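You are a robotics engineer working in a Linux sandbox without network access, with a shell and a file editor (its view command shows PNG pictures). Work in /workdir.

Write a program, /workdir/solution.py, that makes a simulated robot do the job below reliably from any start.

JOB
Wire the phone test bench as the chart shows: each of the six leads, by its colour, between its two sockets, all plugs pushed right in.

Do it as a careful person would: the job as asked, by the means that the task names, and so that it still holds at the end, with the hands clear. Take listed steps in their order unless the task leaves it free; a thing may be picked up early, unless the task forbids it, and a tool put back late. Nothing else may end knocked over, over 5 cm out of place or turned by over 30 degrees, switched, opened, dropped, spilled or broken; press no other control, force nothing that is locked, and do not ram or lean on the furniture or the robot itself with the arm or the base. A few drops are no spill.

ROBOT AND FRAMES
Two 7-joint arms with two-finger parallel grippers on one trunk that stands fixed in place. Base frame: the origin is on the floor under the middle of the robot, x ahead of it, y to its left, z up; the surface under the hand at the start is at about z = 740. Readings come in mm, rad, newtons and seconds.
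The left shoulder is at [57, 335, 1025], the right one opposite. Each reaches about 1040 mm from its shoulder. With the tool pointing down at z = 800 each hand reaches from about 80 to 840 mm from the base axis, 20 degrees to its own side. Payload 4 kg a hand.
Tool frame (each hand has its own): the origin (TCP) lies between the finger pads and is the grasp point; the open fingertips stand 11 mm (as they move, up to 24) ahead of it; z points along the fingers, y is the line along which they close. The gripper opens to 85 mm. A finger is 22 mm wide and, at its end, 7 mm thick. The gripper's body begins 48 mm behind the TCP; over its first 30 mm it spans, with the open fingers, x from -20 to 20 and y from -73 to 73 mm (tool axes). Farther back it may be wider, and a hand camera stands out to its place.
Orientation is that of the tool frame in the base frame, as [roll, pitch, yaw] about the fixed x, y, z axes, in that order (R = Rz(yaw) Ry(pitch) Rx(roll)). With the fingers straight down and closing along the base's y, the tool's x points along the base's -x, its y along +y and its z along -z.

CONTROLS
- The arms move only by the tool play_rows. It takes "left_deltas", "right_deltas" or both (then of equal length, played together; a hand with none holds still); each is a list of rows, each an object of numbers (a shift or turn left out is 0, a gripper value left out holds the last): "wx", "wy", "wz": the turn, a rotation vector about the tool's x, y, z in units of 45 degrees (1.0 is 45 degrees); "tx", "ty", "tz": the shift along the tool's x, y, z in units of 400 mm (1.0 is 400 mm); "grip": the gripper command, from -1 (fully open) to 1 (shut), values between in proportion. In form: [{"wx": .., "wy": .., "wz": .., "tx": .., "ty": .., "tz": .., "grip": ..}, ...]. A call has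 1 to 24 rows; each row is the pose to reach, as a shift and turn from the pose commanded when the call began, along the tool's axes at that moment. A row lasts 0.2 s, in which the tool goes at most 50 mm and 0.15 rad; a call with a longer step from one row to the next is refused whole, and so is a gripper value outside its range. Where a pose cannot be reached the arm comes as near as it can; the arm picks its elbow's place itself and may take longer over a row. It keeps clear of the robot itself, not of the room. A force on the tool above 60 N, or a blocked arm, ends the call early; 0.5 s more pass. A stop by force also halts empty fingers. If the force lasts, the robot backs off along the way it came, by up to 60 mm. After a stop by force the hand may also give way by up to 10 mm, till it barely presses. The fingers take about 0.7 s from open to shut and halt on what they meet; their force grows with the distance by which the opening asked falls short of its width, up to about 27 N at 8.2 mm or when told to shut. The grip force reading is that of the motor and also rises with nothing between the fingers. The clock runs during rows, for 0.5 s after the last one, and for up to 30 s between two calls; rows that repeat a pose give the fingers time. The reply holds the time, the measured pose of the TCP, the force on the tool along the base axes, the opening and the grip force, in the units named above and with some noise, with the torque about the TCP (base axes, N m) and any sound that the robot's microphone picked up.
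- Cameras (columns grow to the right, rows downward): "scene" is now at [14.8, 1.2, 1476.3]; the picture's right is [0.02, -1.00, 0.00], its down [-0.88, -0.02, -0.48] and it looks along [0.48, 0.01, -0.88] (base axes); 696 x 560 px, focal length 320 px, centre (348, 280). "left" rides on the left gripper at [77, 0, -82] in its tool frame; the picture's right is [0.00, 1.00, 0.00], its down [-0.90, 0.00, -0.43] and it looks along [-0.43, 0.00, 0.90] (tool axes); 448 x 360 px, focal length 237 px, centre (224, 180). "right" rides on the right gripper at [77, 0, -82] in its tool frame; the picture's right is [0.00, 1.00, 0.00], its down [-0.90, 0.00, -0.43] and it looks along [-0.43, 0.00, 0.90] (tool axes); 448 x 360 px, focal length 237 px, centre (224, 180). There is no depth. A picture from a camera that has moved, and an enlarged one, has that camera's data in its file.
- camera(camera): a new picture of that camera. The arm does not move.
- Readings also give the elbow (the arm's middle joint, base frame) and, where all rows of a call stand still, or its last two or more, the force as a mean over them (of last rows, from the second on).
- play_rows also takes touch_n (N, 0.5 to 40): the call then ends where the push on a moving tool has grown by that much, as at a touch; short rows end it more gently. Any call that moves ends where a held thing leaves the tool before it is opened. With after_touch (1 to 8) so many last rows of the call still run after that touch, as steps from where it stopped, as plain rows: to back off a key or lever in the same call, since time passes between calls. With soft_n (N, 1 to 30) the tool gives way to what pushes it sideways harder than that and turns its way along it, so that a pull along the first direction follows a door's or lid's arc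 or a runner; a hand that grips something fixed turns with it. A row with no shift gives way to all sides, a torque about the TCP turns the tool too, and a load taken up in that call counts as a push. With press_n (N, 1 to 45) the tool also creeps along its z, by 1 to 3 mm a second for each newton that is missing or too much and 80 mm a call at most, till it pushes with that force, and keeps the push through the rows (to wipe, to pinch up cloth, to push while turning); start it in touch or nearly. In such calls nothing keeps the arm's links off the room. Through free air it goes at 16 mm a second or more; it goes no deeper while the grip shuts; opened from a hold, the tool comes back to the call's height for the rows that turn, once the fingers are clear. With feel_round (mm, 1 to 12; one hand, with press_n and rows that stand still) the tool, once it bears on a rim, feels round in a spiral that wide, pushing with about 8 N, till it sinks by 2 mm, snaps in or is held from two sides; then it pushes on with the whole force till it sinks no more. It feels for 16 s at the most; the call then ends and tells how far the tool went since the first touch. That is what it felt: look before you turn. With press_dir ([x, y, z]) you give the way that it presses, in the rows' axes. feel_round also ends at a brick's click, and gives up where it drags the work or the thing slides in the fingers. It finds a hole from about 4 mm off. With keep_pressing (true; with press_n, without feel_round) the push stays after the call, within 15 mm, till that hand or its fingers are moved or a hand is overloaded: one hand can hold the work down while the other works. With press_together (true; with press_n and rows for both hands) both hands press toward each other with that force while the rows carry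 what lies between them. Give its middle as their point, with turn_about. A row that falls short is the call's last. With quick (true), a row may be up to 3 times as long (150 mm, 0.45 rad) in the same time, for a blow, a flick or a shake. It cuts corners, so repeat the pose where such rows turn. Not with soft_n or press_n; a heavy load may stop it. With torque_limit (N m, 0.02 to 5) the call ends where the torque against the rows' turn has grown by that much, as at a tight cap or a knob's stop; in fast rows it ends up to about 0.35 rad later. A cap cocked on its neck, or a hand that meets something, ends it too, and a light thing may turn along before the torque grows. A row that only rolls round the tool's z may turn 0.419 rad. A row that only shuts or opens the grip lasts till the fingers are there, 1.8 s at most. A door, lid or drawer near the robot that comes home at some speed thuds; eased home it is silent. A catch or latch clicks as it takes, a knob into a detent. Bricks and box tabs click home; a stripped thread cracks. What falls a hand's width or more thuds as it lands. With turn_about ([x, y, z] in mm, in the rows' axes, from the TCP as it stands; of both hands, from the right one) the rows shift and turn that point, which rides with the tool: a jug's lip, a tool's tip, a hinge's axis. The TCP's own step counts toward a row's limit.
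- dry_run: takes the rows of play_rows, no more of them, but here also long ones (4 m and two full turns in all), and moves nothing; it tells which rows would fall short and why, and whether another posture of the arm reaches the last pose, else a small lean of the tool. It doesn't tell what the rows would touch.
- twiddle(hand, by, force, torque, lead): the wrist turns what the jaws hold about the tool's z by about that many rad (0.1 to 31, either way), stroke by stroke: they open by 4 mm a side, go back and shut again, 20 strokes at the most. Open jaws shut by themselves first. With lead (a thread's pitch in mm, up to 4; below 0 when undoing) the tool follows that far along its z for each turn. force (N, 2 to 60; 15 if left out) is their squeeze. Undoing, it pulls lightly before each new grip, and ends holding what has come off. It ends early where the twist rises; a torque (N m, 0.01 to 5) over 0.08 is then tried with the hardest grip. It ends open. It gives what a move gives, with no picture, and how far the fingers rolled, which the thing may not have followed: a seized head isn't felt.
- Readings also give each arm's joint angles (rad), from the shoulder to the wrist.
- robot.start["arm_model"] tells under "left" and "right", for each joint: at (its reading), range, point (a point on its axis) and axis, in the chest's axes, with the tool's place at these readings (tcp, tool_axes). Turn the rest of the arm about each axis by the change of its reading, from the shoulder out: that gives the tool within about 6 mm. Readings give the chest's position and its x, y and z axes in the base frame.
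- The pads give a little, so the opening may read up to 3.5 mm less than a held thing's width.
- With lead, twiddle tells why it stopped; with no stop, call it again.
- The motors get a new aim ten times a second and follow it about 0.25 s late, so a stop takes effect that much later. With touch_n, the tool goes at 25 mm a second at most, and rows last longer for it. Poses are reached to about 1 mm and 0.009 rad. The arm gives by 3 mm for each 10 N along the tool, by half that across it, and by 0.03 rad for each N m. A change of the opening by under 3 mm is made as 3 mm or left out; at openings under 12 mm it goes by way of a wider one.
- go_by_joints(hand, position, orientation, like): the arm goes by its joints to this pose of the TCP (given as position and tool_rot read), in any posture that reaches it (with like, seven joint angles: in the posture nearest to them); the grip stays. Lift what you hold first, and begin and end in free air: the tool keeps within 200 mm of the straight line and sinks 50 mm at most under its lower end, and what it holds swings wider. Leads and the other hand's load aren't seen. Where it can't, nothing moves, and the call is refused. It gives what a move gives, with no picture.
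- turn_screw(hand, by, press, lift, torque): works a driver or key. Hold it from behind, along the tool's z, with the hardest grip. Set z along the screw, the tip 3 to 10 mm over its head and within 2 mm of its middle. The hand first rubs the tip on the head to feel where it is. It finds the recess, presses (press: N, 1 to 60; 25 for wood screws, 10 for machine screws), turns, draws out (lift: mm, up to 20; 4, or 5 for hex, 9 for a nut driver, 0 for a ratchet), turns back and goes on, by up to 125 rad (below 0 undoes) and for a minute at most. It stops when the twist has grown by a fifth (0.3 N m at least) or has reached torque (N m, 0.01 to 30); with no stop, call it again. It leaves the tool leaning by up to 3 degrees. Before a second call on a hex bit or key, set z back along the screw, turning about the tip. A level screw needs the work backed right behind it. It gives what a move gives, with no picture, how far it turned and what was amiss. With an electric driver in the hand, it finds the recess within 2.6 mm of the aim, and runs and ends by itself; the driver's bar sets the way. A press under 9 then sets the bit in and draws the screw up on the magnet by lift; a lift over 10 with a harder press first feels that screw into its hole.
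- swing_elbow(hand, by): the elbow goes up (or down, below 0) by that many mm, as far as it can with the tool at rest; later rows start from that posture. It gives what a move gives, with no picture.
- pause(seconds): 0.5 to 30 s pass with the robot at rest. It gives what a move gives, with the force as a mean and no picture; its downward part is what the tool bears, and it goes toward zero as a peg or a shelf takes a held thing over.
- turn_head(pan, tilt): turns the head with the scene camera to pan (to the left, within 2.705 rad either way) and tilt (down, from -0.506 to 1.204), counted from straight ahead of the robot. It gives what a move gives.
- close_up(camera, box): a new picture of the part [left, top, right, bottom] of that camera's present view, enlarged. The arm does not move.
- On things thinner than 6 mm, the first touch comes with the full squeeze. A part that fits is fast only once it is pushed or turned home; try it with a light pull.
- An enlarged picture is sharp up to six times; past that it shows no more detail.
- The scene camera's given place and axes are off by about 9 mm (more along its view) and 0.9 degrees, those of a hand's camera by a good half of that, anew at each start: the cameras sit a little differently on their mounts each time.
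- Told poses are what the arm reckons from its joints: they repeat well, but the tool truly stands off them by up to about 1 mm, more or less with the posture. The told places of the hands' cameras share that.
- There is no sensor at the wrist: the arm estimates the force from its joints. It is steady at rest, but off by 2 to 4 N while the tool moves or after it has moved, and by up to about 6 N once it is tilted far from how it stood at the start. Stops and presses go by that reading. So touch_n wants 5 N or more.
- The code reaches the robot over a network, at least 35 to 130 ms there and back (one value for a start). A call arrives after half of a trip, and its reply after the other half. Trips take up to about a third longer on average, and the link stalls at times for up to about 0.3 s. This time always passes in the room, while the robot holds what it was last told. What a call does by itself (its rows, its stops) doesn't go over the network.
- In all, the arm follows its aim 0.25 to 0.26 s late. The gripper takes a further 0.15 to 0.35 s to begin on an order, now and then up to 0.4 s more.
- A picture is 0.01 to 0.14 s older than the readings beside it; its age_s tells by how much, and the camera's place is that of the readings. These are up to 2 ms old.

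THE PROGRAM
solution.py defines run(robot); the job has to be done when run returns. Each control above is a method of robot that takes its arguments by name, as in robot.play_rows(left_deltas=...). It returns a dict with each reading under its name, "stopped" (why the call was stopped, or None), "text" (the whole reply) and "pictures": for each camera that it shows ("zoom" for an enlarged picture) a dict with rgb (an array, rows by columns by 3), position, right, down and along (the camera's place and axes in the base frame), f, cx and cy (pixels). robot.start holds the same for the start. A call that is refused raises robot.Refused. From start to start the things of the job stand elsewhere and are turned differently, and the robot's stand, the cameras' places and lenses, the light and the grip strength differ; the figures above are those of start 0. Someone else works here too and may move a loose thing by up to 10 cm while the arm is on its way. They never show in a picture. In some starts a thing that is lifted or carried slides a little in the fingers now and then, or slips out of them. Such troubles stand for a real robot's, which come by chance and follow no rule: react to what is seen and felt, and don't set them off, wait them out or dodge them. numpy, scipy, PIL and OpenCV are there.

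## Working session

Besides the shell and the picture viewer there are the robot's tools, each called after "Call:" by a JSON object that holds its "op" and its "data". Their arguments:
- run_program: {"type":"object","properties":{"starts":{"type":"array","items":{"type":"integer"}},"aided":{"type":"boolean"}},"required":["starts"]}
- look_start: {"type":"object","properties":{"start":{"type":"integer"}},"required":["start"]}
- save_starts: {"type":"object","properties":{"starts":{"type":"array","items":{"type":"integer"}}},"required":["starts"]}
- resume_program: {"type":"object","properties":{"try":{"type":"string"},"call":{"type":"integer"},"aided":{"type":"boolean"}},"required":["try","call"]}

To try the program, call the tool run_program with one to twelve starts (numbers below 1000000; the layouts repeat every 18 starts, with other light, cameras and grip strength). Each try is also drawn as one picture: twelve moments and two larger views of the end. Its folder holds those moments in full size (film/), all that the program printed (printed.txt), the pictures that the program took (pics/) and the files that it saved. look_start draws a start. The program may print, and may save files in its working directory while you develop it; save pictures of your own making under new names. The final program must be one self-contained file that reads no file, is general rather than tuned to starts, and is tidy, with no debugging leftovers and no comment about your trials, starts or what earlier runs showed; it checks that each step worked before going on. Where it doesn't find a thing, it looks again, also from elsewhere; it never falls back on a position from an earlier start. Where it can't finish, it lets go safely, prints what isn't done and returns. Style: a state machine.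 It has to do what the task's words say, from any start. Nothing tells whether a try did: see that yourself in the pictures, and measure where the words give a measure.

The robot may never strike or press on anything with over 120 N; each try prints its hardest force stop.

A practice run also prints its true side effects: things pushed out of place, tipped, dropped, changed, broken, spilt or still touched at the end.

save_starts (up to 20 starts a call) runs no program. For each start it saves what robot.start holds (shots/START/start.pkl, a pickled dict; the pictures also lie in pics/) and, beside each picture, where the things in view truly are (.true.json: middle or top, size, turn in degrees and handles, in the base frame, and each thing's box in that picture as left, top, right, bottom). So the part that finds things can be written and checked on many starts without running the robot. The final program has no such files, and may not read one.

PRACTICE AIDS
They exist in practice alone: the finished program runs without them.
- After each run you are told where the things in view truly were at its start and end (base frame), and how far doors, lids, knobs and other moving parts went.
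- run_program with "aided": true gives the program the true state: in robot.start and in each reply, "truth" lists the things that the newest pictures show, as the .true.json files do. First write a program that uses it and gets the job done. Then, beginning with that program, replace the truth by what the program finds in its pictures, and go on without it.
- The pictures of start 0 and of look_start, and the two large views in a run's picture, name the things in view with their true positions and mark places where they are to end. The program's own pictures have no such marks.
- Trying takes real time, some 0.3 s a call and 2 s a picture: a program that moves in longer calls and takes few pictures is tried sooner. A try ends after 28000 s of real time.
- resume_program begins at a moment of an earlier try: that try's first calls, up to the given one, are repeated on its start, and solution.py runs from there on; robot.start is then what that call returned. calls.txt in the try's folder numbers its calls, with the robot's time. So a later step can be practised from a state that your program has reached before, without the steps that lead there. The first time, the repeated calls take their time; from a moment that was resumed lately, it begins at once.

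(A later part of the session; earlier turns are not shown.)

```bash
cd /workdir/dev && python3 sm.py 023 -b | head -120
```

```text
# 023_start43
red met.in l45 c1.3 (-106,132,-100) @51 f0.88 LAY(-164,199;0,0) p2(-0.8) P-0.0/17N
yel pho.plus r30 c3.8 (-49,-269,-90) @146 f0.96 LAY(-190,11;0,0) rim1.1 p4(1.1) P-0.0/16N
blu tes.out r45 c1.4 (-144,101,85) @339 f0.86 rim2.0 p2(0.1) P-0.2/17N
blu pho.usb r45 c2.2 (-145,-324,-160) @383 HI f0.74 replanned ('right', 45, 1.628370308178075) rim2.0 twist 9 p5(-1.4) P4.0/16N? wwwwwwww P4.9/16N? wwwwwwww P4.0/16N? wwwwwwww P3.0/16N? !the blue plug does not snap into phone usb 461
blu pho.usb r45 c2.4 (-143,-323,-165) @473 HI f0.74 rim1.9 p5(-7.8) tilt -15.0 4.2 6.6 P5.5/20N? !the blue plug has slid back between the fingers 518
unplug blue call 532 931.9 regrip 16.0 LAY(-171,-342;0,35) rim1.5 p2(0.0) P-0.3/16N
bla pho.minu r53 c1.9 (-229,-305,-110) @750 f0.62 rim2.6 p6(2.0) tilt 1.2 11.6 10.7 P9.3/18N? h-2.5/ wwwwwwww P2.6/22N? h4.2/ ww P-2.1/22N? ww P-2.6/22N? !the black plug does not snap into phone minus 821
bla pho.minu r45 c1.4 (-229,-300,-130) @834 f0.83 rim2.5 p4(0.7) P5.7/20N? h-2.2/ wwwwwwww P2.2/24N !END 12 1580.4 1467 cpu 57
  seen: sup.usb -0.1/.36
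# 023_start46
red met.in l45 c1.2 (-114,78,-105) @51 HI f0.79 LAY(-178,184;0,0) p2(-0.9) P0.1/14N
yel pho.plus r30 c3.8 (-49,-280,-90) @141 f0.93 LAY(-210,-6;0,35) p2(-1.4) P-0.2/18N
bla pho.minu r45 c1.4 (-102,-304,-95) @407 f0.45 pi-0.29/0.71 LAY(-188,200;0,35) p2(-0.2) P0.2/16N
blu pho.usb r45 c1.5 (-48,-429,-95) @546 HI f0.7 p2(-1.0) P0.1/15N !END 12 1091.5 1052 cpu 50
  seen: sup.usb -0.1/.38
# 023_start47
red sup.plus l37 c2.7 (-60,348,95) @51 f0.79 LAY(-190,40;0,-35) p2(-1.0) P0.1/18N
yel pho.plus l45 c1.2 (-76,-169,-90) @141 HI f0.88 LAY(-169,27;0,35) p2(-1.1) P0.1/16N
whi sup.usb r45 c1.3 (-153,-26,105) @319 f0.88 LAY(-185,-99;0,-35) rim1.0 p2(-0.3) P-0.6/16N
gre sup.eart l45 c1.6 (-147,121,-85) @412 f0.78 p2(-2.2) tilt -1.6 11.1 10.5 P0.1/14N
bla sup.minu l53 c2.2 (-232,259,110) @541 f0.65 p2(-2.3) tilt -1.7 11.3 10.4 P-0.1/18N !END 12 1025.6 957 cpu 48
  seen: sup.usb 1.5/.29
# 023_start48
red met.in l45 c1.2 (-101,109,-90) @51 f0.89 LAY(-150,213;0,0) p2(-2.3) tilt -1.7 11.1 10.5 P0.1/15N
red sup.plus l37 c2.5 (-123,236,130) @100 f0.9 p3(-3.6) tilt -3.8 11.3 10.9 P0.2/15N
yel pho.plus r45 c1.6 (-70,-150,-90) @147 f0.9 LAY(-190,11;0,0) h1.5/ p2(-0.6) P-0.1/17N
yel met.out r30 c2.4 (-148,32,160) @197 HI f0.92 pi-0.22/0.56 h2.5/ p13(-4.0) tilt -4.5 13.4 14.5 P12.9/14N? wwwwwwww P10.7/14N? wwwwwwww P10.2/14N? www P8.1/14N? !the yellow plug does not snap into meter out 277 !stop@282
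bla sup.minu l45 c1.5 (-143,209,100) @644 f0.65 p2(-1.4) P-0.1/17N !END 12 1178.6 1148 cpu 53
  seen: sup.usb -0.0/.33
# 023_start49
yel met.out r45 c1.4 (-101,119,110) @96 HI f0.83 pi-0.15/0.57 h3.5/ rim-1.0 p2(-1.2) P6.8/17N? wwwwww P-1.0/17N
red met.in l37 c1.8 (-95,62,-95) @152 f0.88 LAY(-178,184;0,0) p2(-1.8) P0.3/15N
whi tes.in r30 c3.0 (-123,-160,-125) @288 f0.95 z7.51 pi-0.11/0.52 !the fingers stand 17.7 mm apart on a plug of 16.0 mm 299
blu tes.out r45 c1.3 (-101,12,90) @352 HI f0.67 h2.6/ twist 9 twist -9 p4(-1.9) tilt -1.2 6.4 6.3 P4.0/20N? h1.5/ www P-2.0/20N
gre ear.poin l30 c2.9 (-125,379,165) @495 f0.71 p2(-2.3) tilt -1.6 11.0 10.7 P4.2/19N? ww P-0.0/19N
bla sup.minu l45 c1.6 (-182,307,85) @551 f0.74 p7(-1.5) P-0.4/18N
bla pho.minu r45 c1.3 (-220,-309,-110) @609 f0.67 p3(-3.6) tilt -3.9 10.9 10.4 P0.2/16N !END 12 1131.6 1050 cpu 48
  seen: 
# 023_start51
red met.in l45 c1.2 (-101,72,-90) @50 f0.85 LAY(-164,199;0,35) p2(-1.3) P-0.2/16N
yel pho.plus l37 c1.8 (-60,-137,-90) @138 f0.91 LAY(-190,11;0,35) p2(-1.3) P0.1/18N
blu tes.out r45 c1.4 (-128,-46,95) @326 f0.88 LAY(-171,-342;0,-35) rim1.2 p2(-0.2) P-0.4/17N
gre ear.poin l37 c2.2 (-152,362,-175) @457 f0.81 pi-0.22/0.56 p3(-3.4) tilt -3.5 10.9 10.2 P4.7/21N? ww P-1.4/21N
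bla pho.minu l45 c1.6 (-214,-338,-90) @509 f0.43 z7.84 pi-0.1/0.5 p7(1.9) tilt 1.0 11.6 11.1 P0.2/16N
bla sup.minu l53 c2.1 (-229,261,110) @571 f0.68 rim-1.4 p2(-2.0) tilt -1.2 11.3 10.6 P0.3/18N !END 12 1127.6 1066 cpu 47
  seen: sup.usb -0.0/.39
# 023_start52
red met.in l45 c1.3 (-143,75,-105) @51 f0.84 LAY(-178,184;0,0) p2(-0.3) P-0.1/15N
whi tes.in l45 c1.3 (-111,-167,-120) @273 HI f0.94 pi-0.16/0.4 twist 9 p3(-0.2) P6.3/17N? wwwwwwww P3.5/22N? h2.2/ wwww P-3.5/22N
blu tes.out r45 c1.5 (-130,-50,105) @341 f0.83 LAY(-171,-342;0,-35) p2(-0.5) P-0.5/17N
bla pho.minu r45 c2.0 (-221,-310,-110) @561 f0.62 p2(-1.4) P-0.1/15N !END 12 1027.0 988 cpu 48
  seen: sup.usb 1.5/.25
# 023_start54
red sup.plus l45 c2.3 (-57,396,70) @51 f0.83 LAY(-200,57;0,35) p2(-1.4) P-0.2/17N
yel pho.plus l45 c1.1 (-80,-133,-95) @138 f0.88 LAY(-190,11;20,-70) p2(-1.2) P-0.0/18N
yel met.out r45 c1.3 (-146,2,155) @188 HI f0.87 pi-0.2/0.54 !stop@198 !something is in the fingers' way 198
whi sup.usb r45 c1.3 (-155,-32,90) @249 f0.96 p7(-2.1) tilt -1.6 6.6 6.5 P-0.3/19N
whi tes.in l45 c1.3 (-131,-159,-130) @309 HI f0.91 z7.38 pi-0.18/0.33 p2(-1.0) P6.2/17N? wwwwww P-0.3/17N
blu tes.out r53 c1.9 (-118,27,85) @362 HI f0.78 h1.7/ LAY(-204,-309;0,-35) rim-1.1 p2(-0.9) P-0.8/17N
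blu pho.usb r61 c3.2 (-183,-342,-145) @411 HI f0.81 rim-2.2 p2(-0.3) P0.1/18N
gre sup.eart l45 c1.9 (-175,75,-90) @452 f0.87 p2(-2.2) tilt -1.5 11.6 10.7 P0.1/16N
bla sup.minu r45 c1.3 (-197,270,110) @582 f0.73 p2(-1.3) P4.1/20N? wwwwww P-0.8/20N !END 12 1142.5 1094 cpu 67
  seen: sup.usb 1.1/.23
# 023_start55
red sup.plus r45 c1.3 (-100,442,100) @53 f0.86 LAY(-164,9;0,-35) p2(-0.6) P-0.0/16N
red met.in l37 c1.8 (-116,13,-130) @100 HI f0.89 p2(-0.7) P3.3/20N? ww P-0.2/20N
yel pho.plus r45 c2.3 (-88,-206,-90) @152 f0.92 LAY(-147,41;0,35) p2(-0.3) P0.1/16N
whi sup.usb r37 c1.7 (-56,-19,90) @244 f0.97 LAY(-222,320;0,70) twist 9 p3(-0.6) P5.8/21N? wwwwwwww P0.1/21N
whi tes.in l45 c1.7 (-178,310,140) @305 f0.83 pi-0.18/0.54 p2(-1.1) P6.5/18N? wwwwwwww P4.2/21N? h2.8/ wwwwww P-3.7/21N
blu tes.out r61 c2.5 (-130,-20,95) @375 f0.79 LAY(-204,-309;40,-70) rim1.1 p2(-0.1) P-0.5/16N
blu pho.usb r61 c2.9 (-206,-331,-145) @421 HI f0.81 replanned ('right', 61, 2.8986745723416574) p2(-0.6) P-0.2/16N
bla sup.minu l45 c1.2 (-227,398,95) @550 f0.78 LAY(-188,-258;20,-70) p2(-2.1) tilt -1.3 11.3 10.5 P-0.2/16N
bla pho.minu r45 c3.0 (-191,-320,-105) @601 f0.69 rim1.2 p2(-0.1) P1.8/20N? w P2.2/20N
doubt phone minus call 657 1242.1 regrip 11.2 h-3.5/ P2.4/20N? wwwwww P2.1/24N? !the black plug has slid back between the fingers 693
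bla pho.minu r45 c3.0 (-194,-318,-125) @706 f0.59 pi-0.12/0.52 rim1.2 p2(0.1) P-0.0/18N !END 12 1384.8 1366 cpu 84
  seen: pho.min 3.6/.42
# 023_start62
red met.in l45 c1.3 (-134,121,-100) @51 HI f0.82 LAY(-178,184;0,70) p2(-1.3) P-0.2/17N
yel met.out r30 c2.7 (-84,104,110) @186 f0.88 p4(-2.4) tilt -1.8 11.2 10.6 P-0.3/17N
blu tes.out r53 c1.9 (-120,-71,100) @323 f0.79 LAY(-219,-291;0,-70) p2(-0.9) P-0.5/16N
gre sup.eart l61 c3.2 (-179,112,-85) @411 f0.91 rim-1.1 p2(-2.3) tilt -1.6 11.2 10.5 P0.1/16N
bla pho.minu l45 c1.6 (-197,-322,-105) @542 f0.65 p2(-1.4) P-0.2/16N !END 12 997.5 985 cpu 64
  seen: sup.usb 1.0/.38
# 023_start68
red met.in l45 c1.2 (-110,70,-95) @51 f0.85 LAY(-164,199;0,35) p2(-0.2) P4.1/20N? w P-0.5/20N
yel pho.plus l37 c1.7 (-51,-177,-85) @148 HI f0.88 LAY(-147,41;0,35) p2(-1.1) P3.3/20N? h-3.5/ wwww P0.3/20N
whi tes.in l45 c1.4 (-38,-446,-85) @254 f0.96 h2.0/ LAY(-222,98;0,-35) p2(-0.9) P3.0/20N? h3.5/ ww P-5.1/20N
whi sup.usb r45 c1.2 (-172,94,145) @309 HI f0.93 z8.05 replanned ('right', 53, 2.695858147375714) twist 9 p5(1.4) P6.3/16N? wwwwwwww P3.2/22N? wwwwwww P-1.9/22N
blu pho.usb l37 c4.3 (-86,-346,-125) @440 HI f0.88 twist 9 twist -9 p4(-1.0) P2.8/20N? h-1.7/ wwwwwwww P3.4/20N? wwwwwwww P-0.5/20N
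bla sup.minu r45 c1.7 (-206,272,110) @659 f0.66 z7.63 h-1.8/ rim1.5 !the black plug does not enter supply minus 729
bla sup.minu r45 c1.8 (-206,270,125) @742 f0.55 h-2.0/ rim-3.0 !the black plug does not enter supply minus 811
unplug black call 824 1443.2 regrip 11.2 LAY(-147,214;0,-35) h1.7/ p2(-2.6) tilt -2.1 11.1 10.6 P-0.0/16N
unplug black call 870 1560.1 !no clear way for the left arm 870
unplug black call 874 1560.1 !no clear way for the left arm 874
unplug black call 878 1560.1 !no clear way for the left arm 878
unplug black call 882 1560.1 !no clear way for the left arm 882
unplug black call 886 1560.1 !no clear way for the left arm 886
unplug black call 890 1560.1 !no clear way for the left arm 890
unplug black call 894 1560.1 !no clear way for the left arm 894
unplug black call 898 1560.1 !no clear way for the left arm 898
unplug black call 902 1560.1 !no clear way for the left arm 902
unplug black call 906 1560.1 !no clear way for the left arm 906
unplug black call 910 1560.1 !no clear way for the left arm 910
unplug black call 914 1560.1 !no clear way for the left arm 914
unplug black call 918 1560.1 !no clear way for the left arm 918
unplug black call 922 1560.1 !no clear way for the left arm 922
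unplug black call 926 1560.1 !no clear way for the left arm 926
unplug black call 930 1560.1 !no clear way for the left arm 930
unplug black call 934 1560.1 !no clear way for the left arm 934 !PRINT Not done: black lead in supply minus !END 11 1560.1 1587 cpu 88
  seen: sup.usb 0.9/.26
# 023_start77
yel met.out r37 c2.3 (-69,113,105) @97 f0.92 rim1.1 p2(-1.6) P6.6/19N? ww P1.1/19N
tug blue right [ -62.74 -314.95   24.3 ] -94 call 230 388.2 pinched 2.8
blu tes.out l37 c2.6 (-51,-12,65) @243 f0.87 !PRINT there is no room to lay out the blue lead !there is no room to lay out the blue lead 259
blu pho.usb r61 c3.1 (-160,-364,-95) @272 f0.87 LAY(-171,-113;0,70) p2(-0.2) P0.4/17N
blu tes.out l30 c3.1 (-148,-103,170) @316 f0.85 z7.52 replanned ('right', 53, 3.7844576891257664) !the fingers stand 18.4 mm apart on a plug of 16.0 mm 331 !stop@335 !stop@right !stop@right
blu tes.out l30 c3.1 (-148,-102,170) @342 f0.9 z7.1 replanned ('right', 53, 3.552761337528695) !the fingers stand 18.4 mm apart on a plug of 16.0 mm 357
unplug blue call 365 690.7 regrip 13.2 LAY(-204,-146;0,-35) p2(-1.0) P0.2/17N
blu tes.out l45 c1.4 (-158,-182,-140) @403 f0.87 !the fingers stand 18.0 mm apart on a plug of 16.0 mm 414
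```

```bash
cd /workdir/dev && wc -l src/*.py && cat src/60_job.py
```

```text
  216 src/10_base.py
  305 src/20_arm.py
  183 src/30_bench.py
  148 src/40_plugs.py
  151 src/45_table.py
  174 src/50_plan.py
  360 src/55_hand.py
  256 src/60_job.py
 1793 total


# ---------------------------------------------------------------------- the job

# Leads that lie close to the instruments come first, while no plugs stand in the hand's way.
RANKS = {"red": 0.0, "yellow": 0.2, "white": 0.4, "blue": 0.6, "green": 0.8, "black": 3.0}
LAST = "earth point"   # begun here, the short earth lead leaves its other plug close to the supply
PATIENCE = 20   # how many setbacks and false starts a lead is given
HEAD_POSES = ((0.0, 0.95), (0.15, 0.8), (-0.15, 1.1))


class Job:
    """The state machine: each state does its step and returns the next state."""

    def __init__(self, robot):
        self.robot, self.room, self.cameras = robot, Room(), Cameras(robot)
        self.arms = [Arm(robot, name, self.room, self.cameras) for name in ("left", "right")]
        self.arms[0].other, self.arms[1].other = self.arms[1], self.arms[0]
        self.bench = self.table = self.planner = None
        self.plugged = {}            # socket: the Handling that put its plug in
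        self.felt_home = set()       # sockets whose plugs were doubted, and pushed again
        self.plugs = {}              # colour: the lead's loose plugs, as last seen
        self.colour = self.handling = None
        self.setbacks = Counter()
        self.false_starts = Counter()   # how often a first plug had to come out of a socket again
        self.awkward = []            # where plugs lay that gave trouble

    def run(self, state):
        while state:
            try:
                state = state()
            except Exception as trouble:   # a failed step, a refused call or a picture that makes no sense
                print(trouble)
                if not isinstance(trouble, Trouble): note(_tb.format_exc())  #DBG
                note('TROUBLE', trouble, len(self.robot.log))  #DBG
                self.setbacks[self.colour] += 1
                state = self.recover if self.setbacks[self.colour] < PATIENCE + 3 else None
        self.finish()

    def sockets_of(self, colour, plugged):
        return [name for name in CHART[colour].sockets if (name in self.plugged) == plugged]

    def park(self):
        for arm in self.arms:
            arm.park()

    # ---- finding things and deciding

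    def survey(self):
        """Find the bench, and calibrate the three cameras on its sockets."""
        self.park()
        pan, tilt = HEAD_POSES[self.setbacks[None] % len(HEAD_POSES)]
        self.robot.turn_head(pan=pan, tilt=tilt)
        self.bench = Bench(self.cameras)
        self.bench.survey_from_head()
        self.room.furnish(self.bench.origin, self.plugged)
        for arm in self.arms:
            self.bench.survey_from_hand(arm)
            arm.park()
        note('bench', self.bench.origin, self.bench.misfit)  #DBG
        self.table = Table(self.cameras, self.bench)
        self.planner = Planner(self.arms, self.room, self.bench, self.table)
        return self.inspect

    def inspect(self):
        """See how the leads lie now, and choose the next one: a begun one, or else one that lies on top."""
        self.park()
        self.handling = None
        self.room.furnish(self.bench.origin, self.plugged)
        waiting = [colour for colour, lead in CHART.items() if self.sockets_of(colour, False)
                   and self.setbacks[colour] + sum(self.false_starts[name] for name in lead.sockets) < PATIENCE]
        if not waiting:
            return self.verify
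        self.table.look()
        self.plugs = {colour: self.table.loose_plugs(colour, self.plugged) for colour in waiting}
        note('plugs', {c: [(p.pose.p - self.bench.origin).round().tolist() + [round(heading_of(p.pose.R[:, 0])), round(p.score, 2)] for p in P] for c, P in self.plugs.items() if self.sockets_of(c, True)})  #DBG
        cords = {colour: self.table.trace(colour, [plug.pose.at(-2, 0, 0) for plug in plugs])
                 for colour, plugs in self.plugs.items() if len(plugs) == 2}

        def rank(colour):
            covered = sum(self.table.lies_on(other, colour, cords) for other in cords if colour in set(cords) - {other})
            return RANKS[colour] + 4 * covered + 1.5 * self.setbacks[colour] - 14 * len(self.sockets_of(colour, True))

        self.colour = min(waiting, key=rank)
        return self.choose if self.plugs[self.colour] else self.search

    def search(self):
        """Look for the lead's plugs with the hands' cameras, one half of the table each."""
        for arm in self.arms:
            eye, axes = self.bench.origin + (-150, 220 * arm.side, 420), turn(Y, 5) @ DOWN @ arm.mount.R
            views = [Pose(eye, turn(Z, yaw) @ axes) @ arm.mount.inverse() for yaw in (0, 30, -30)]
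            if not self.plugs[self.colour] and any(arm.reach(view) for view in views):
                self.table.look(arm.name)
                self.plugs[self.colour] = self.table.loose_plugs(self.colour, self.plugged)
                note('  search', arm.name, [(p.pose.p - self.bench.origin).round().tolist() + [round(heading_of(p.pose.R[:, 0])), round(p.score, 2)] for p in self.plugs[self.colour]], len(self.robot.log))  #DBG
                arm.park()
        self.table.look()
        return self.choose

    def choose(self):
        """Choose a plug and its socket.  Where no plug can be taken, the lead has to be moved."""
        plugs, sockets = self.plugs[self.colour], self.sockets_of(self.colour, False)
        best, least = None, np.inf
        for plug, socket in product(plugs, sockets):
            troubles = sum(np.linalg.norm(plug.pose.p - place) < 25 for place in self.awkward)
            transfer = self.planner.best(plug, socket) if troubles < 2 and plug.kind == SOCKETS[socket].kind else None
            if transfer:
                crossed = any((other.pose.p[1] - plug.pose.p[1]) * (SOCKETS[name].y - SOCKETS[socket].y) < 0
                              for other in plugs for name in sockets)
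                cost = transfer.cost + 3 * crossed + 2 * (troubles + self.false_starts[socket] + (socket == LAST))
                if cost < least:
                    best, least = transfer, cost
        if best is None:
            self.awkward.clear()
            return self.tug if len(sockets) == 2 else self.unplug
        note('==', best.plug.colour, best.socket, best.arm.name, best.lean, round(best.cost, 1), best.plug.pose.p - self.bench.origin, round(heading_of(best.plug.pose.R[:, 0])), 'floor', round(self.table.floor_beside(best.plug) - self.bench.origin[2], 1), 'call', len(self.robot.log), self.robot.clock)  #DBG
        self.handling = Handling(best, self.planner)
        self.plugs[self.colour] = [plug for plug in plugs if plug is not best.plug]
        return self.pick

    # ---- one plug

    def pick(self):
        """Measure the plug from close by and grip it, from another posture if that is needed."""
        handling = self.handling
        handling.arm.travel(handling.transfer.posture)
        handling.measure()
        transfer = self.planner.best(handling.plug, handling.socket, handling.arm)
        if transfer is None:
            handling.arm.park()
            transfer = self.planner.best(handling.plug, handling.socket)
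            note('  replanned', transfer and (transfer.arm.name, transfer.lean, transfer.cost))  #DBG
            if transfer is None:
                self.awkward.append(handling.plug.pose.p)
                raise Trouble(f"the {self.colour} plug lies awkwardly")
            handling = self.handling = Handling(transfer, self.planner)
            handling.arm.travel(transfer.posture)
        handling.grip(transfer)
        return self.carry

    def carry(self):
        """Bring the plug to its socket.  A first plug must leave the other one where it can be taken."""
        handling = self.handling
        other = OTHER_END[handling.socket]
        handy = other in self.plugged or any(self.planner.stays_handy(free, other, handling.cord_starts())
                                             for free in self.plugs[self.colour])
        handling.carry()
        return self.insert if handy else self.lay_out

    def lay_out(self):
        socket = self.handling.socket
        side = sum(plug.pose.p[1] - self.bench.place(socket)[1] for plug in self.plugs[self.colour])
        self.handling.lay_out(self.planner.laying_spots(socket, side))
        return self.insert

    def insert(self):
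        self.handling.line_up()
        self.handling.feel_rim()
        self.handling.find_hole()
        self.handling.push_home()
        self.felt_home.clear()
        self.awkward.clear()
        return self.release

    def release(self):
        self.plugged[self.handling.socket] = self.handling
        self.handling.let_go()
        return self.inspect

    # ---- putting things right

    def tug(self):
        """Pinch the cord of a lead whose plugs cannot be taken, and draw it to the open table."""
        self.setbacks[self.colour] += 1
        for pose in self.planner.pinches(self.colour, self.plugs[self.colour])[:16]:
            arm = self.arms[int(pose.p[1] < 0)]
            arm.other.park()
            behind = pose.p[0] - self.bench.origin[0]
            goal = pose + X * (-170 - behind if behind > -120 else 60)
            stations = [pose, pose + 30 * Z, goal + 30 * Z, goal + 3 * Z]
            if arm.reach(pose + 150 * Z) and arm.can_follow([pose + 80 * Z] + stations, 4 + OPENING):
                note('== tug', self.colour, arm.name, pose.p - self.bench.origin, round(heading_of(pose.R[:, 0])), 'call', len(self.robot.log), self.robot.clock)  #DBG
                arm.move(pose + 15 * Z, stride=15, gap=4 + OPENING, rest=2)
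                arm.play(arm.rows_through([pose], 3, 0.1) + [pose], touch_n=7)
                arm.set_gap(0)
                note('  pinched', arm.gap)  #DBG
                if arm.gap < 0.8:
                    raise Trouble(f"the fingers missed the {self.colour} cord")
                arm.move(*stations[1:], stride=8, touch_n=SNAG)
                arm.set_gap(4 + OPENING)
                arm.withdraw()
                return self.inspect
        raise Trouble(f"the {self.colour} lead cannot be taken anywhere")

    def take_again(self, socket):
        self.colour, self.handling = COLOUR_OF[socket], self.plugged[socket]
        self.handling.regrip()
        del self.plugged[socket]
        self.room.furnish(self.bench.origin, self.plugged)
        self.handling.check_hold()

    def unplug(self):
        """Take a lead's first plug out again to lay out the other one; every third time, begin the lead anew."""
        note('== unplug', self.colour, 'call', len(self.robot.log), self.robot.clock)  #DBG
        socket = self.sockets_of(self.colour, True)[0]
        self.take_again(socket)
        self.handling.pull_out()
        self.false_starts[socket] += 1
        return self.lay_out if self.false_starts[socket] % 3 else self.recover

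    def verify(self):
        """Look at every plug once more.  One that does not look home is gripped and pushed again."""
        whole = self.cameras.whole("scene")
        for socket, handling in list(self.plugged.items()):
            if socket not in self.felt_home:
                picture = self.cameras.enlarge("scene", whole, cube_round(self.bench.place(socket) + 15 * Z, 30))
                if not handling.looks_home(Sight(picture, COLOUR_OF[socket], self.cameras.gain["scene"])):
                    note('== doubt', socket, 'call', len(self.robot.log), self.robot.clock)  #DBG
                    self.felt_home.add(socket)
                    self.take_again(socket)
                    handling.push(19)
                    if handling.height > 2:
                        handling.push_home()
                    return self.release
        return None

    def recover(self):
        """Put down what is held, open the fingers and get the hands out from among the cords."""
        handling = self.handling
        if handling and handling.let_go_at is None:
            self.awkward.append(handling.plug.pose.p)
            handling.put_back()
        self.handling = None
        for arm in self.arms:
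            if not arm.parked:
                arm.set_gap(max(arm.gap, 26))
                arm.withdraw()
        return self.inspect if self.planner else self.survey

    def finish(self):
        """Leave the hands open and clear, and say what is not done."""
        for arm in self.arms:
            try:
                if not arm.parked:
                    arm.set_gap(30)
                    arm.withdraw()
                    arm.park()
            except (Trouble, self.robot.Refused) as trouble:
                print(trouble)
        undone = [f"{COLOUR_OF[name]} lead in {name}" for name in SOCKETS if name not in self.plugged]
        print("Not done: " + "; ".join(undone) if undone else "All twelve plugs are in.")


def run(robot):
    job = Job(robot)
    job.run(job.survey)
```

```bash
cd /workdir/dev && cat src/55_hand.py
```

```text
# -------------------------------------------------------------- handling one plug

SNAG = 14.0   # a carried lead that pulls this hard (N) has caught on something

# Where to feel for a hole: along the camera's view, which is less sure, and across it.
POKES = ([(along, 0.0) for along in (0, -1.5, 1.5, -3.0, 3.0)]
         + list(product((-0.8, 0.8, -2.3, 2.3), (0.9, -0.9))) + [(-4.5, 0.0), (4.5, 0.0)])
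# How far past the rim the hand aims in a poke, and how deep the tip then sinks into a hole.
POKE_TESTS = {"banana": ((4.0, 0.35), (6.5, 2.5)),
              "usb_a": ((4.0, 0.35), (7.5, 1.9)),
              "usb_c": ((6.5, 0.7), (10.0, 2.0))}


class Handling:
    """One arm's work on one plug, from looking at it to letting go of it."""

    def __init__(self, transfer, planner):
        self.transfer, self.planner = transfer, planner
        self.table, self.bench = planner.table, planner.bench
        self.arm, self.plug, self.socket = transfer.arm, transfer.plug, transfer.socket
        self.shape = SHAPES[self.plug.kind]
        self.width = upright_frame(self.plug)[1]
        self.held = None       # the plug's pose in the tool's frame
        self.roll = 0.0        # how far it is rolled within that pose (degrees)
        self.seat = None       # its pose once it is home
        self.unloaded = None   # the force reading just before it meets the socket
        self.way_back = []     # the stations by which it was brought from the table
        self.let_go_at = self.retreat = None

    # ---- looking

    def sight(self, points, margin):
        """A close-up of the points from the hand, ready for fitting, and the tool's pose in it."""
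        picture, tool = self.arm.look(np.vstack([cube_round(point, margin) for point in points]))
        return Sight(picture, self.plug.colour, self.arm.cameras.gain[self.arm.name]), tool

    def viewpoints(self):
        """Two poses near the hand from which its camera sees the plug from either side."""
        arm, ahead = self.arm, unit(self.plug.pose.R[:, 0] * (1, 1, 0))
        left = np.cross(Z, ahead)
        past_fingers = np.tan(np.radians(self.transfer.lean - 32))
        share, rise, side = np.array(list(product((1, 0.5, 0), (0, 40), range(-100, 101, 20)))).T
        back = share * (38 + (HOVER + rise) * past_fingers)
        p = arm.aim.p + np.column_stack([side, back, rise]) @ np.array([left, -ahead, Z])
        R = np.broadcast_to(arm.aim.R, (len(p), 3, 3))
        q, miss = arm.chain.solve(np.tile(arm.joints, (len(p), 1)), p, R, 6)
        free = (miss < 0.01) & (arm.chain.margin(q) > 0.03) & (arm.room.hand_clearance(p, R, 30.0) > 8)
        costs = np.where(free, 0, 1e3) + 100 * (1 - share) + rise / 2 + np.abs(side) / 4
        costs += np.maximum(p[:, 0] - self.bench.origin[0] + 60, 0) / 2
        pairs = costs[:, None] + costs + 2 * np.abs(np.abs(side[:, None] - side) - 120)
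        if pairs.min() >= 1e3:
            raise Trouble("there is no room to look at the plug")
        return [Pose(p[i], R[i]) for i in np.unravel_index(pairs.argmin(), pairs.shape)]

    def measure(self):
        """From over the plug, find its exact pose from two sides."""
        arm, rough = self.arm, self.plug
        hover, middle, pictures = arm.aim, rough.pose.at(-12, 0, 0), []
        for view in self.viewpoints():
            arm.move(view, gap=self.width + OPENING, rest=2)
            pictures.append(arm.look(cube_round(middle + 5 * Z, (32, 32, 8)))[0])
        arm.move(hover)
        self.balance(pictures)
        sights = [Sight(picture, rough.colour, arm.cameras.gain[arm.name]) for picture in pictures]
        rise = (self.table.eye - middle) / (self.table.eye - middle)[2]
        body, fits = plug_parts(rough.kind)[0], []
        for height, pitch in ((0, 0), (5, 15), (12, 5), (14, 35), (26, 20), (40, 45)):
            for roll in (0, 45) if rough.kind == "banana" else (0, 45, -45, 90):
                guess = Pose(middle + height * rise, rough.pose.R @ turn(Y, pitch) @ turn(X, roll))
                pose, score = fit_plug(sights, rough.kind, guess @ Pose((12, 0, 0), np.eye(3)),
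                                       (8, 8, 8, 15, 15, 15), (7, 5, 3.5, 2.5, 1.5, 1))
                under_table = self.bench.origin[2] - pose.at(body)[:, 2].min()
                fits.append((score - 0.1 * max(under_table - 1, 0) - 0.04 * bool(roll), pose))
            if height and max(score for score, _ in fits) > 0.8:
                break
        pose, length = max(fits, key=lambda fit: fit[0])[1], self.shape.length
        if cord_seen(sights, pose, 12.5) > cord_seen(sights, pose, -length - 12.5) + 0.4:
            pose = pose @ Pose(-length * X, turn(Z, 180))
            note('  flipped')  #DBG
        pose, score = fit_plug(sights, rough.kind, pose, (3, 3, 3, 8, 8, 8), (1.2, 0.8, 0.6, 0.6))
        level = Pose(np.r_[pose.p[:2], rough.pose.p[2]], axes_from(pose.R[:, 0] * (1, 1, 0), pose.R[:, 2]))
        flat, flat_score = fit_plug(sights, rough.kind, level, (3, 3, 1, 8, 0.2, 8), (2, 1.2, 0.8, 0.6, 0.6))
        note('  fine', pose.p - self.bench.origin, pose.R[2], round(score, 2), 'moved', pose.p - rough.pose.p, 'flat', flat.p[2] - self.bench.origin[2], round(flat_score, 2))  #DBG
        if flat_score > score - 0.04:
            pose, score = flat, flat_score
        if score < 0.42:
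            raise Trouble(f"the {rough.colour} plug is not where it was seen")
        self.plug = rough._replace(pose=pose, score=score)
        self.width = upright_frame(self.plug)[1]

    def balance(self, pictures):
        """Take the hand camera's colour balance from the table top in its pictures."""
        grid = level_grid(self.bench.origin + (TABLE_EDGE + 10, -450, 0), (220, 900), 5.0)
        colours = np.concatenate([picture.sample(grid)[picture.shows(grid)] for picture in pictures])
        colours = colours[colours[:, 0] > 1.2 * colours[:, 2] + 10]
        if len(colours) > 30:
            self.arm.cameras.gain[self.arm.name] = TABLE_PAINT / np.median(colours, axis=0)

    # ---- taking and carrying

    def grip(self, transfer):
        """Come down on the plug and shut the fingers on it."""
        arm, grasp = self.arm, transfer.grasp
        self.transfer, self.seat = transfer, transfer.seat
        arm.move(grasp + Z * HOVER, grasp + Z * 16, stride=20, gap=self.width + OPENING, rest=2)
        sight = self.sight([self.plug.pose.at(-12, 0, 0)], 24)[0]
        level = upright_frame(self.plug)[0]
        roll = heading_of((level.R.T @ self.plug.pose.R)[1:, 1])
        pose, score = fit_plug([sight], self.plug.kind, level, (3, 3, 0.5, 3, 1, 4), (3, 2, 1, 0.6), roll)
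        shift = (pose.at(-12, 0, 0) - level.at(-12, 0, 0)) * (1, 1, 0)
        if score < 0.35:
            raise Trouble("the plug has moved")
        grasp = grasp + shift
        stop = arm.play(arm.rows_through([grasp + Z * 8, grasp], 3, 0.05) + [grasp], touch_n=7)
        if stop and arm.pose.p[2] > grasp.p[2] + 4.5:
            raise Trouble("something is in the fingers' way")
        self.shut()
        pose = arm.pose.inverse() @ pose
        self.held = Pose(pose.p * (1, 0, 1), axes_from(pose.R[:, 0] * (1, 0, 1), X))
        self.roll = 90 * (self.width != self.shape.width) + 45 * (self.plug.kind == "banana" and arm.gap > 12)
        self.way_back = [grasp + 2 * Z]
        note('  grip', transfer.lean, round(transfer.cost, 1), arm.gap, shift, round(score, 2), stop, self.held.p)  #DBG

    def shut(self):
        self.arm.set_gap(0)
        if not -2.0 < self.arm.gap - self.width < (2.8 if self.plug.kind == "banana" else 1.4):
            raise Trouble(f"the fingers stand {self.arm.gap} mm apart on a plug of {self.width} mm")

    @property
    def holding(self):
        return bool(self.way_back) and self.let_go_at is None and self.arm.gap > self.width - 3

    def check_hold(self):
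        """See where the plug sits in the fingers now."""
        arm, pin = self.arm, self.shape.pin
        if not self.holding:
            raise Trouble(f"the {self.plug.colour} plug slipped out of the fingers")
        sight, tool = self.sight((arm.pose @ self.held).at([(pin + 4, 0, 0), (-self.shape.length, 0, 0)]), 9)
        slide = slide_seen(sight, self.plug.kind, tool @ self.held, self.roll)
        pose = fit_plug([sight], self.plug.kind, tool @ self.held @ Pose(slide * X, np.eye(3)),
                        (0.2, 1, 0.3, 1, 0.5, 0.5), (2, 1, 0.6, 0.6), self.roll)[0]
        note('  hold', rel(self.held, tool.inverse() @ pose), 0, arm.gap, arm.force)  #DBG
        tip = (tool.inverse() @ pose).at(pin, 0, 0)
        self.held = Pose(tip - pin * self.held.R[:, 0], self.held.R)

    def carry(self):
        """Lift the plug and bring it upright in front of its socket."""
        lifted, middle, front = self.transfer.carry
        self.arm.move(lifted, stride=12, rest=2, touch_n=SNAG)
        self.way_back.append(lifted)
        self.check_hold()
        for station in (middle, front):
            self.arm.move(station, stride=12, swing=0.08, rest=0, touch_n=SNAG)
            self.way_back.append(station)

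    def cord_starts(self):
        """The way that the held end of the cord takes from the table to the socket."""
        path = [self.transfer.grasp]
        for station in self.transfer.carry + [self.tool_for(self.shape.pin + 14)]:
            path += path[-1].steps_to(station, 6, None)
        return [(pose @ self.held).at(CORD_START) for pose in path]

    def lay_out(self, spots):
        """Let the lead hang over one of the spots, lower its free plug onto the table, and draw the cord straight."""
        arm, front = self.arm, self.transfer.carry[-1]
        for spot in spots:
            for lean, yaw in product((0, 20, 40, 60), (0, 35, -35, 70, -70)):
                axes = turn(Z, yaw) @ front.R @ turn(Y, -lean)
                top = Pose(spot + (CHART[self.plug.colour].length + 45) * Z - axes @ self.held.at(CORD_START), axes)
                landing = top.steps_to(front, 4, None)[0]
                landing.p[2] = min(landing.p[2], top.p[2] - 110)
                if arm.can_follow(arm.rows_through([top, landing, front], 40, 0.2), self.width):
                    note('  lay', spot - self.bench.origin, lean, yaw, len(arm.robot.log))  #DBG
                    arm.move(top, stride=12, rest=10, touch_n=SNAG)
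                    arm.move(landing, front, stride=10, rest=0)
                    return
        raise Trouble(f"there is no room to lay out the {self.plug.colour} lead")

    def put_back(self):
        """Return the plug to the table by the way it came, and set it down by touch."""
        while len(self.way_back) > 1 and self.holding:
            self.arm.move(self.way_back.pop(), stride=8, swing=0.08, rest=0)
        if self.holding:
            self.arm.play(self.arm.rows_through([self.way_back.pop()], 5, 0.08), touch_n=7)

    # ---- plugging in

    def tool_for(self, height):
        """The tool's pose that holds the plug this high over its seat."""
        return (self.seat + height * Z) @ self.held.inverse()

    @property
    def height(self):
        return (self.arm.pose @ self.held).p[2] - self.seat.p[2]

    def line_up(self):
        """Hold the plug over its socket, high enough to see into it, and find both in the camera."""
        arm, pin = self.arm, self.shape.pin
        camera_height = (self.tool_for(0) @ arm.mount).p[2] - self.seat.p[2]
        arm.move(self.tool_for(max(pin + 14, 48 - camera_height)), stride=8, rest=2, touch_n=SNAG)
        self.way_back[4:] = [arm.aim]
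        self.unloaded, arm.snapped = arm.force, False
        self.check_hold()
        picture = arm.look(cube_round(self.seat.p, 20))[0]
        reach, step = 7, 0.2
        response = socket_response(picture, self.seat.p, self.plug.kind, reach, step)
        seen = self.seat.p + np.r_[np.array(np.unravel_index(response.argmax(), response.shape)) * step - reach, 0]
        ray, towards = seen - picture.pose.p, self.seat.R[:, 2]
        seen = seen + ray * ((self.seat.p - seen) @ towards) / (ray @ towards)
        note('  socket', (seen - self.seat.p) @ self.seat.R, round(response.max(), 2))  #DBG
        if response.max() > 0.45:
            self.seat = Pose(seen, self.seat.R)

    def feel_rim(self):
        """Touch the socket beside its hole, to learn at which height the tip meets it."""
        arm, pin, aside = self.arm, self.shape.pin, 4 * self.seat.R[:, 1]
        arm.move(self.tool_for(pin + 8) + aside, stride=6, rest=0)
        for depth in (-1, 1.5, 3.5, 5.5, 7.5, 9.5):
            arm.press(self.tool_for(pin - depth) + aside)
            if self.height > pin - depth + 2.4:
                note('  rim', round(self.height - pin, 2), arm.force)  #DBG
                self.held = self.held @ Pose((self.height - pin) * X, np.eye(3))
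                arm.move(self.tool_for(pin + 2.5) + aside, stride=3, rest=0)
                return
        raise Trouble(f"the {self.plug.colour} plug does not meet its socket")

    def find_hole(self):
        """Poke lightly about the socket's middle till the tip sinks in.

        A tip that is found well off its expected place belongs to a plug that
        sits askew in the fingers; the hand then turns to set it upright.
        """
        arm, pin = self.arm, self.shape.pin
        middle = self.seat
        for along, across in POKES:
            self.seat = Pose(middle.at(0, across, along - 0.04 * pin), middle.R)
            arm.move(self.tool_for(pin + 2.5), stride=4)
            light, firm = POKE_TESTS[self.plug.kind]
            if self.poke(*light):
                self.seat = Pose(np.r_[(arm.pose @ self.held).p[:2], middle.p[2]], middle.R)
                if self.poke(*firm) or self.plug.kind != "banana" and self.twist(*firm):
                    self.seat = Pose(np.r_[(arm.pose @ self.held).p[:2], middle.p[2]], middle.R)
                    off = (self.seat.p - middle.p) @ middle.R[:, 2]
                    note('  found', along, across, round(off, 1))  #DBG
                    self.tilt(np.degrees((off - np.clip(off, -1.3, 1.3)) / (pin + 18)))
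                    return
            arm.move(self.tool_for(pin + 2.5), stride=3, rest=0)
        raise Trouble(f"the {self.plug.colour} plug does not enter {self.socket}")

    def poke(self, depth, sunk):
        """Aim the tip this far past the rim; whether it then sinks by enough."""
        self.arm.press(self.tool_for(self.shape.pin - depth))
        note('  poke', depth, round(self.shape.pin - self.height, 2), self.arm.force)  #DBG
        return self.shape.pin - self.height >= sunk

    def twist(self, depth, sunk):
        """Poke with the plug turned to either side, in case it sits rolled in the fingers."""
        straight = self.held
        for degrees in (9, -9):
            self.held = straight @ Pose(np.zeros(3), turn(X, degrees))
            note('  twist', degrees)  #DBG
            if self.poke(depth, sunk):
                self.held = straight @ Pose(np.zeros(3), turn(X, degrees / 2))
                return True
        self.held = straight
        return False

    def tilt(self, degrees):
        """Turn the hand about the plug's tip, under a light push."""
        if abs(degrees) > 1 and not self.arm.snapped:
            height, tip = self.height, Pose(self.shape.pin * X, np.eye(3))
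            self.held = self.held @ tip @ Pose(np.zeros(3), turn(Y, degrees)) @ tip.inverse()
            self.arm.press(self.tool_for(height - 3))
            note('  tilt', round(degrees, 1), round(height, 1), round(self.height, 1), self.arm.force - self.unloaded)  #DBG

    def push(self, limit):
        """Push straight down, giving way sideways, till the plug snaps home or the force reaches the limit."""
        arm, give = self.arm, np.zeros(3)
        for height in np.arange(min(self.height - 4, 1), -26, -1.5):
            pose = self.tool_for(height) + give
            arm.play(arm.rows_through([pose], 2, 0.1) + [pose])
            force = arm.force - self.unloaded
            note('  push', round(height, 1), (self.seat.inverse() @ arm.pose @ self.held).p, force, arm.snapped)  #DBG
            astray = np.linalg.norm((arm.pose @ self.held).p[:2] - self.seat.p[:2]) > 3.5
            if force[2] > (14 if arm.snapped else limit - 3 * (self.height > 6.2)) or self.height < -2 or astray:
                break
            give += 0.2 * (force - np.clip(force, -2.5, 2.5)) * (1, 1, 0)
        arm.move(self.tool_for(self.height), stride=3)

    def wiggle(self, degrees, depth):
        """Rock and twist a jammed plug about the socket's mouth, aiming this far past where it sticks."""
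        arm, straight = self.arm, self.held
        twist = 18 if self.plug.kind == "banana" else 4
        for axis, angle in ((Y, -degrees), (X, twist), (Y, degrees), (X, -twist)):
            for share in (1, 0):
                height, mouth = self.height, Pose(self.height * X, np.eye(3))
                self.held = straight @ mouth @ Pose(np.zeros(3), turn(axis, share * angle)) @ mouth.inverse()
                if not arm.snapped and height > -2 and arm.can_follow([self.tool_for(height + 3)], self.width):
                    arm.press(self.tool_for(height - depth))
                    note('  wiggle', 'XYZ'[int(axis[1])], share * angle, round(self.height, 1), arm.force - self.unloaded, arm.snapped)  #DBG

    def push_home(self):
        """Push till the snap is heard; a plug that jams is wiggled, and pushed a little harder."""
        self.push(19)
        for degrees, depth, limit in ((4, 9.5, 21), (7, 10.5, 24), (4, 13, 30)):
            if self.arm.snapped:
                return
            self.check_hold()
            fingertips = self.tool_for(0).at([(x, 0, FINGER_END) for x in (-FINGER_HALF, FINGER_HALF)])
            if fingertips[:, 2].min() < self.seat.p[2] - 0.5:
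                raise Trouble(f"the {self.plug.colour} plug has slid back between the fingers")
            self.wiggle(degrees, depth)
            self.push(limit)
        if not self.arm.snapped:
            raise Trouble(f"the {self.plug.colour} plug does not snap into {self.socket}")

    def looks_home(self, sight):
        """Whether the plug is seen in its socket, with no gap under it."""
        home, kind = Pose(self.bench.place(self.socket), self.seat.R), self.plug.kind
        fits = [fit_plug([sight], kind, home + gap * Z, (2, 0.3, 0.3, 5, 0.5, 0.5), (2, 1.2, 0.8, 0.8), self.roll)
                for gap in (0, 3, 6)]
        pose, score = fits[np.argmax([score + 0.05 * (i == 0) for i, (_, score) in enumerate(fits)])]
        bare_socket = socket_response(sight.picture, home.p, kind, 1.2, 0.2).max()
        note('  seated', self.socket, round(pose.p[2] - home.p[2], 1), round(score, 2), round(bare_socket, 2), [(round(float(p.p[2] - home.p[2]), 1), round(s, 2)) for p, s in fits])  #DBG
        return pose.p[2] - home.p[2] < 2.5 and score > 0.35 * bare_socket

    def way_out(self):
        """The stations by which the open fingers leave the standing plug."""
        return [self.let_go_at - 25 * unit(self.let_go_at.R[:, 2] * (1, 1, 0)) + 5 * Z, self.transfer.carry[-1]]

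    def let_go(self):
        """Open the fingers and draw the hand back from the socket, out from among the cords."""
        arm = self.arm
        self.seat = Pose(np.r_[(arm.pose @ self.held).p[:2], self.seat.p[2]], self.seat.R)
        self.held = self.transfer.grasp.inverse() @ upright_frame(self.plug)[0]
        self.let_go_at = self.tool_for(0)
        arm.set_gap(self.width + 12)
        arm.play(arm.rows_through(self.way_out(), 8, 0.1), touch_n=9)
        arm.withdraw()
        self.retreat = arm.joints

    # ---- taking a standing plug again

    def regrip(self):
        """Go back to the plug by the way the hand left it, and shut the fingers on it."""
        arm = self.arm
        arm.travel(self.retreat)
        arm.set_gap(self.width + 12)
        arm.move(*self.way_out()[::-1], self.let_go_at, stride=8, rest=2, touch_n=9)
        self.unloaded, arm.snapped = arm.force, False
        arm.set_gap(0)
        self.let_go_at = None
        note('  regrip', arm.gap)  #DBG

    def pull_out(self):
        self.arm.move(self.way_back[-1], stride=2.5, rest=2)
        self.check_hold()
        self.arm.move(self.transfer.carry[-1], stride=8, rest=0, touch_n=SNAG)
```

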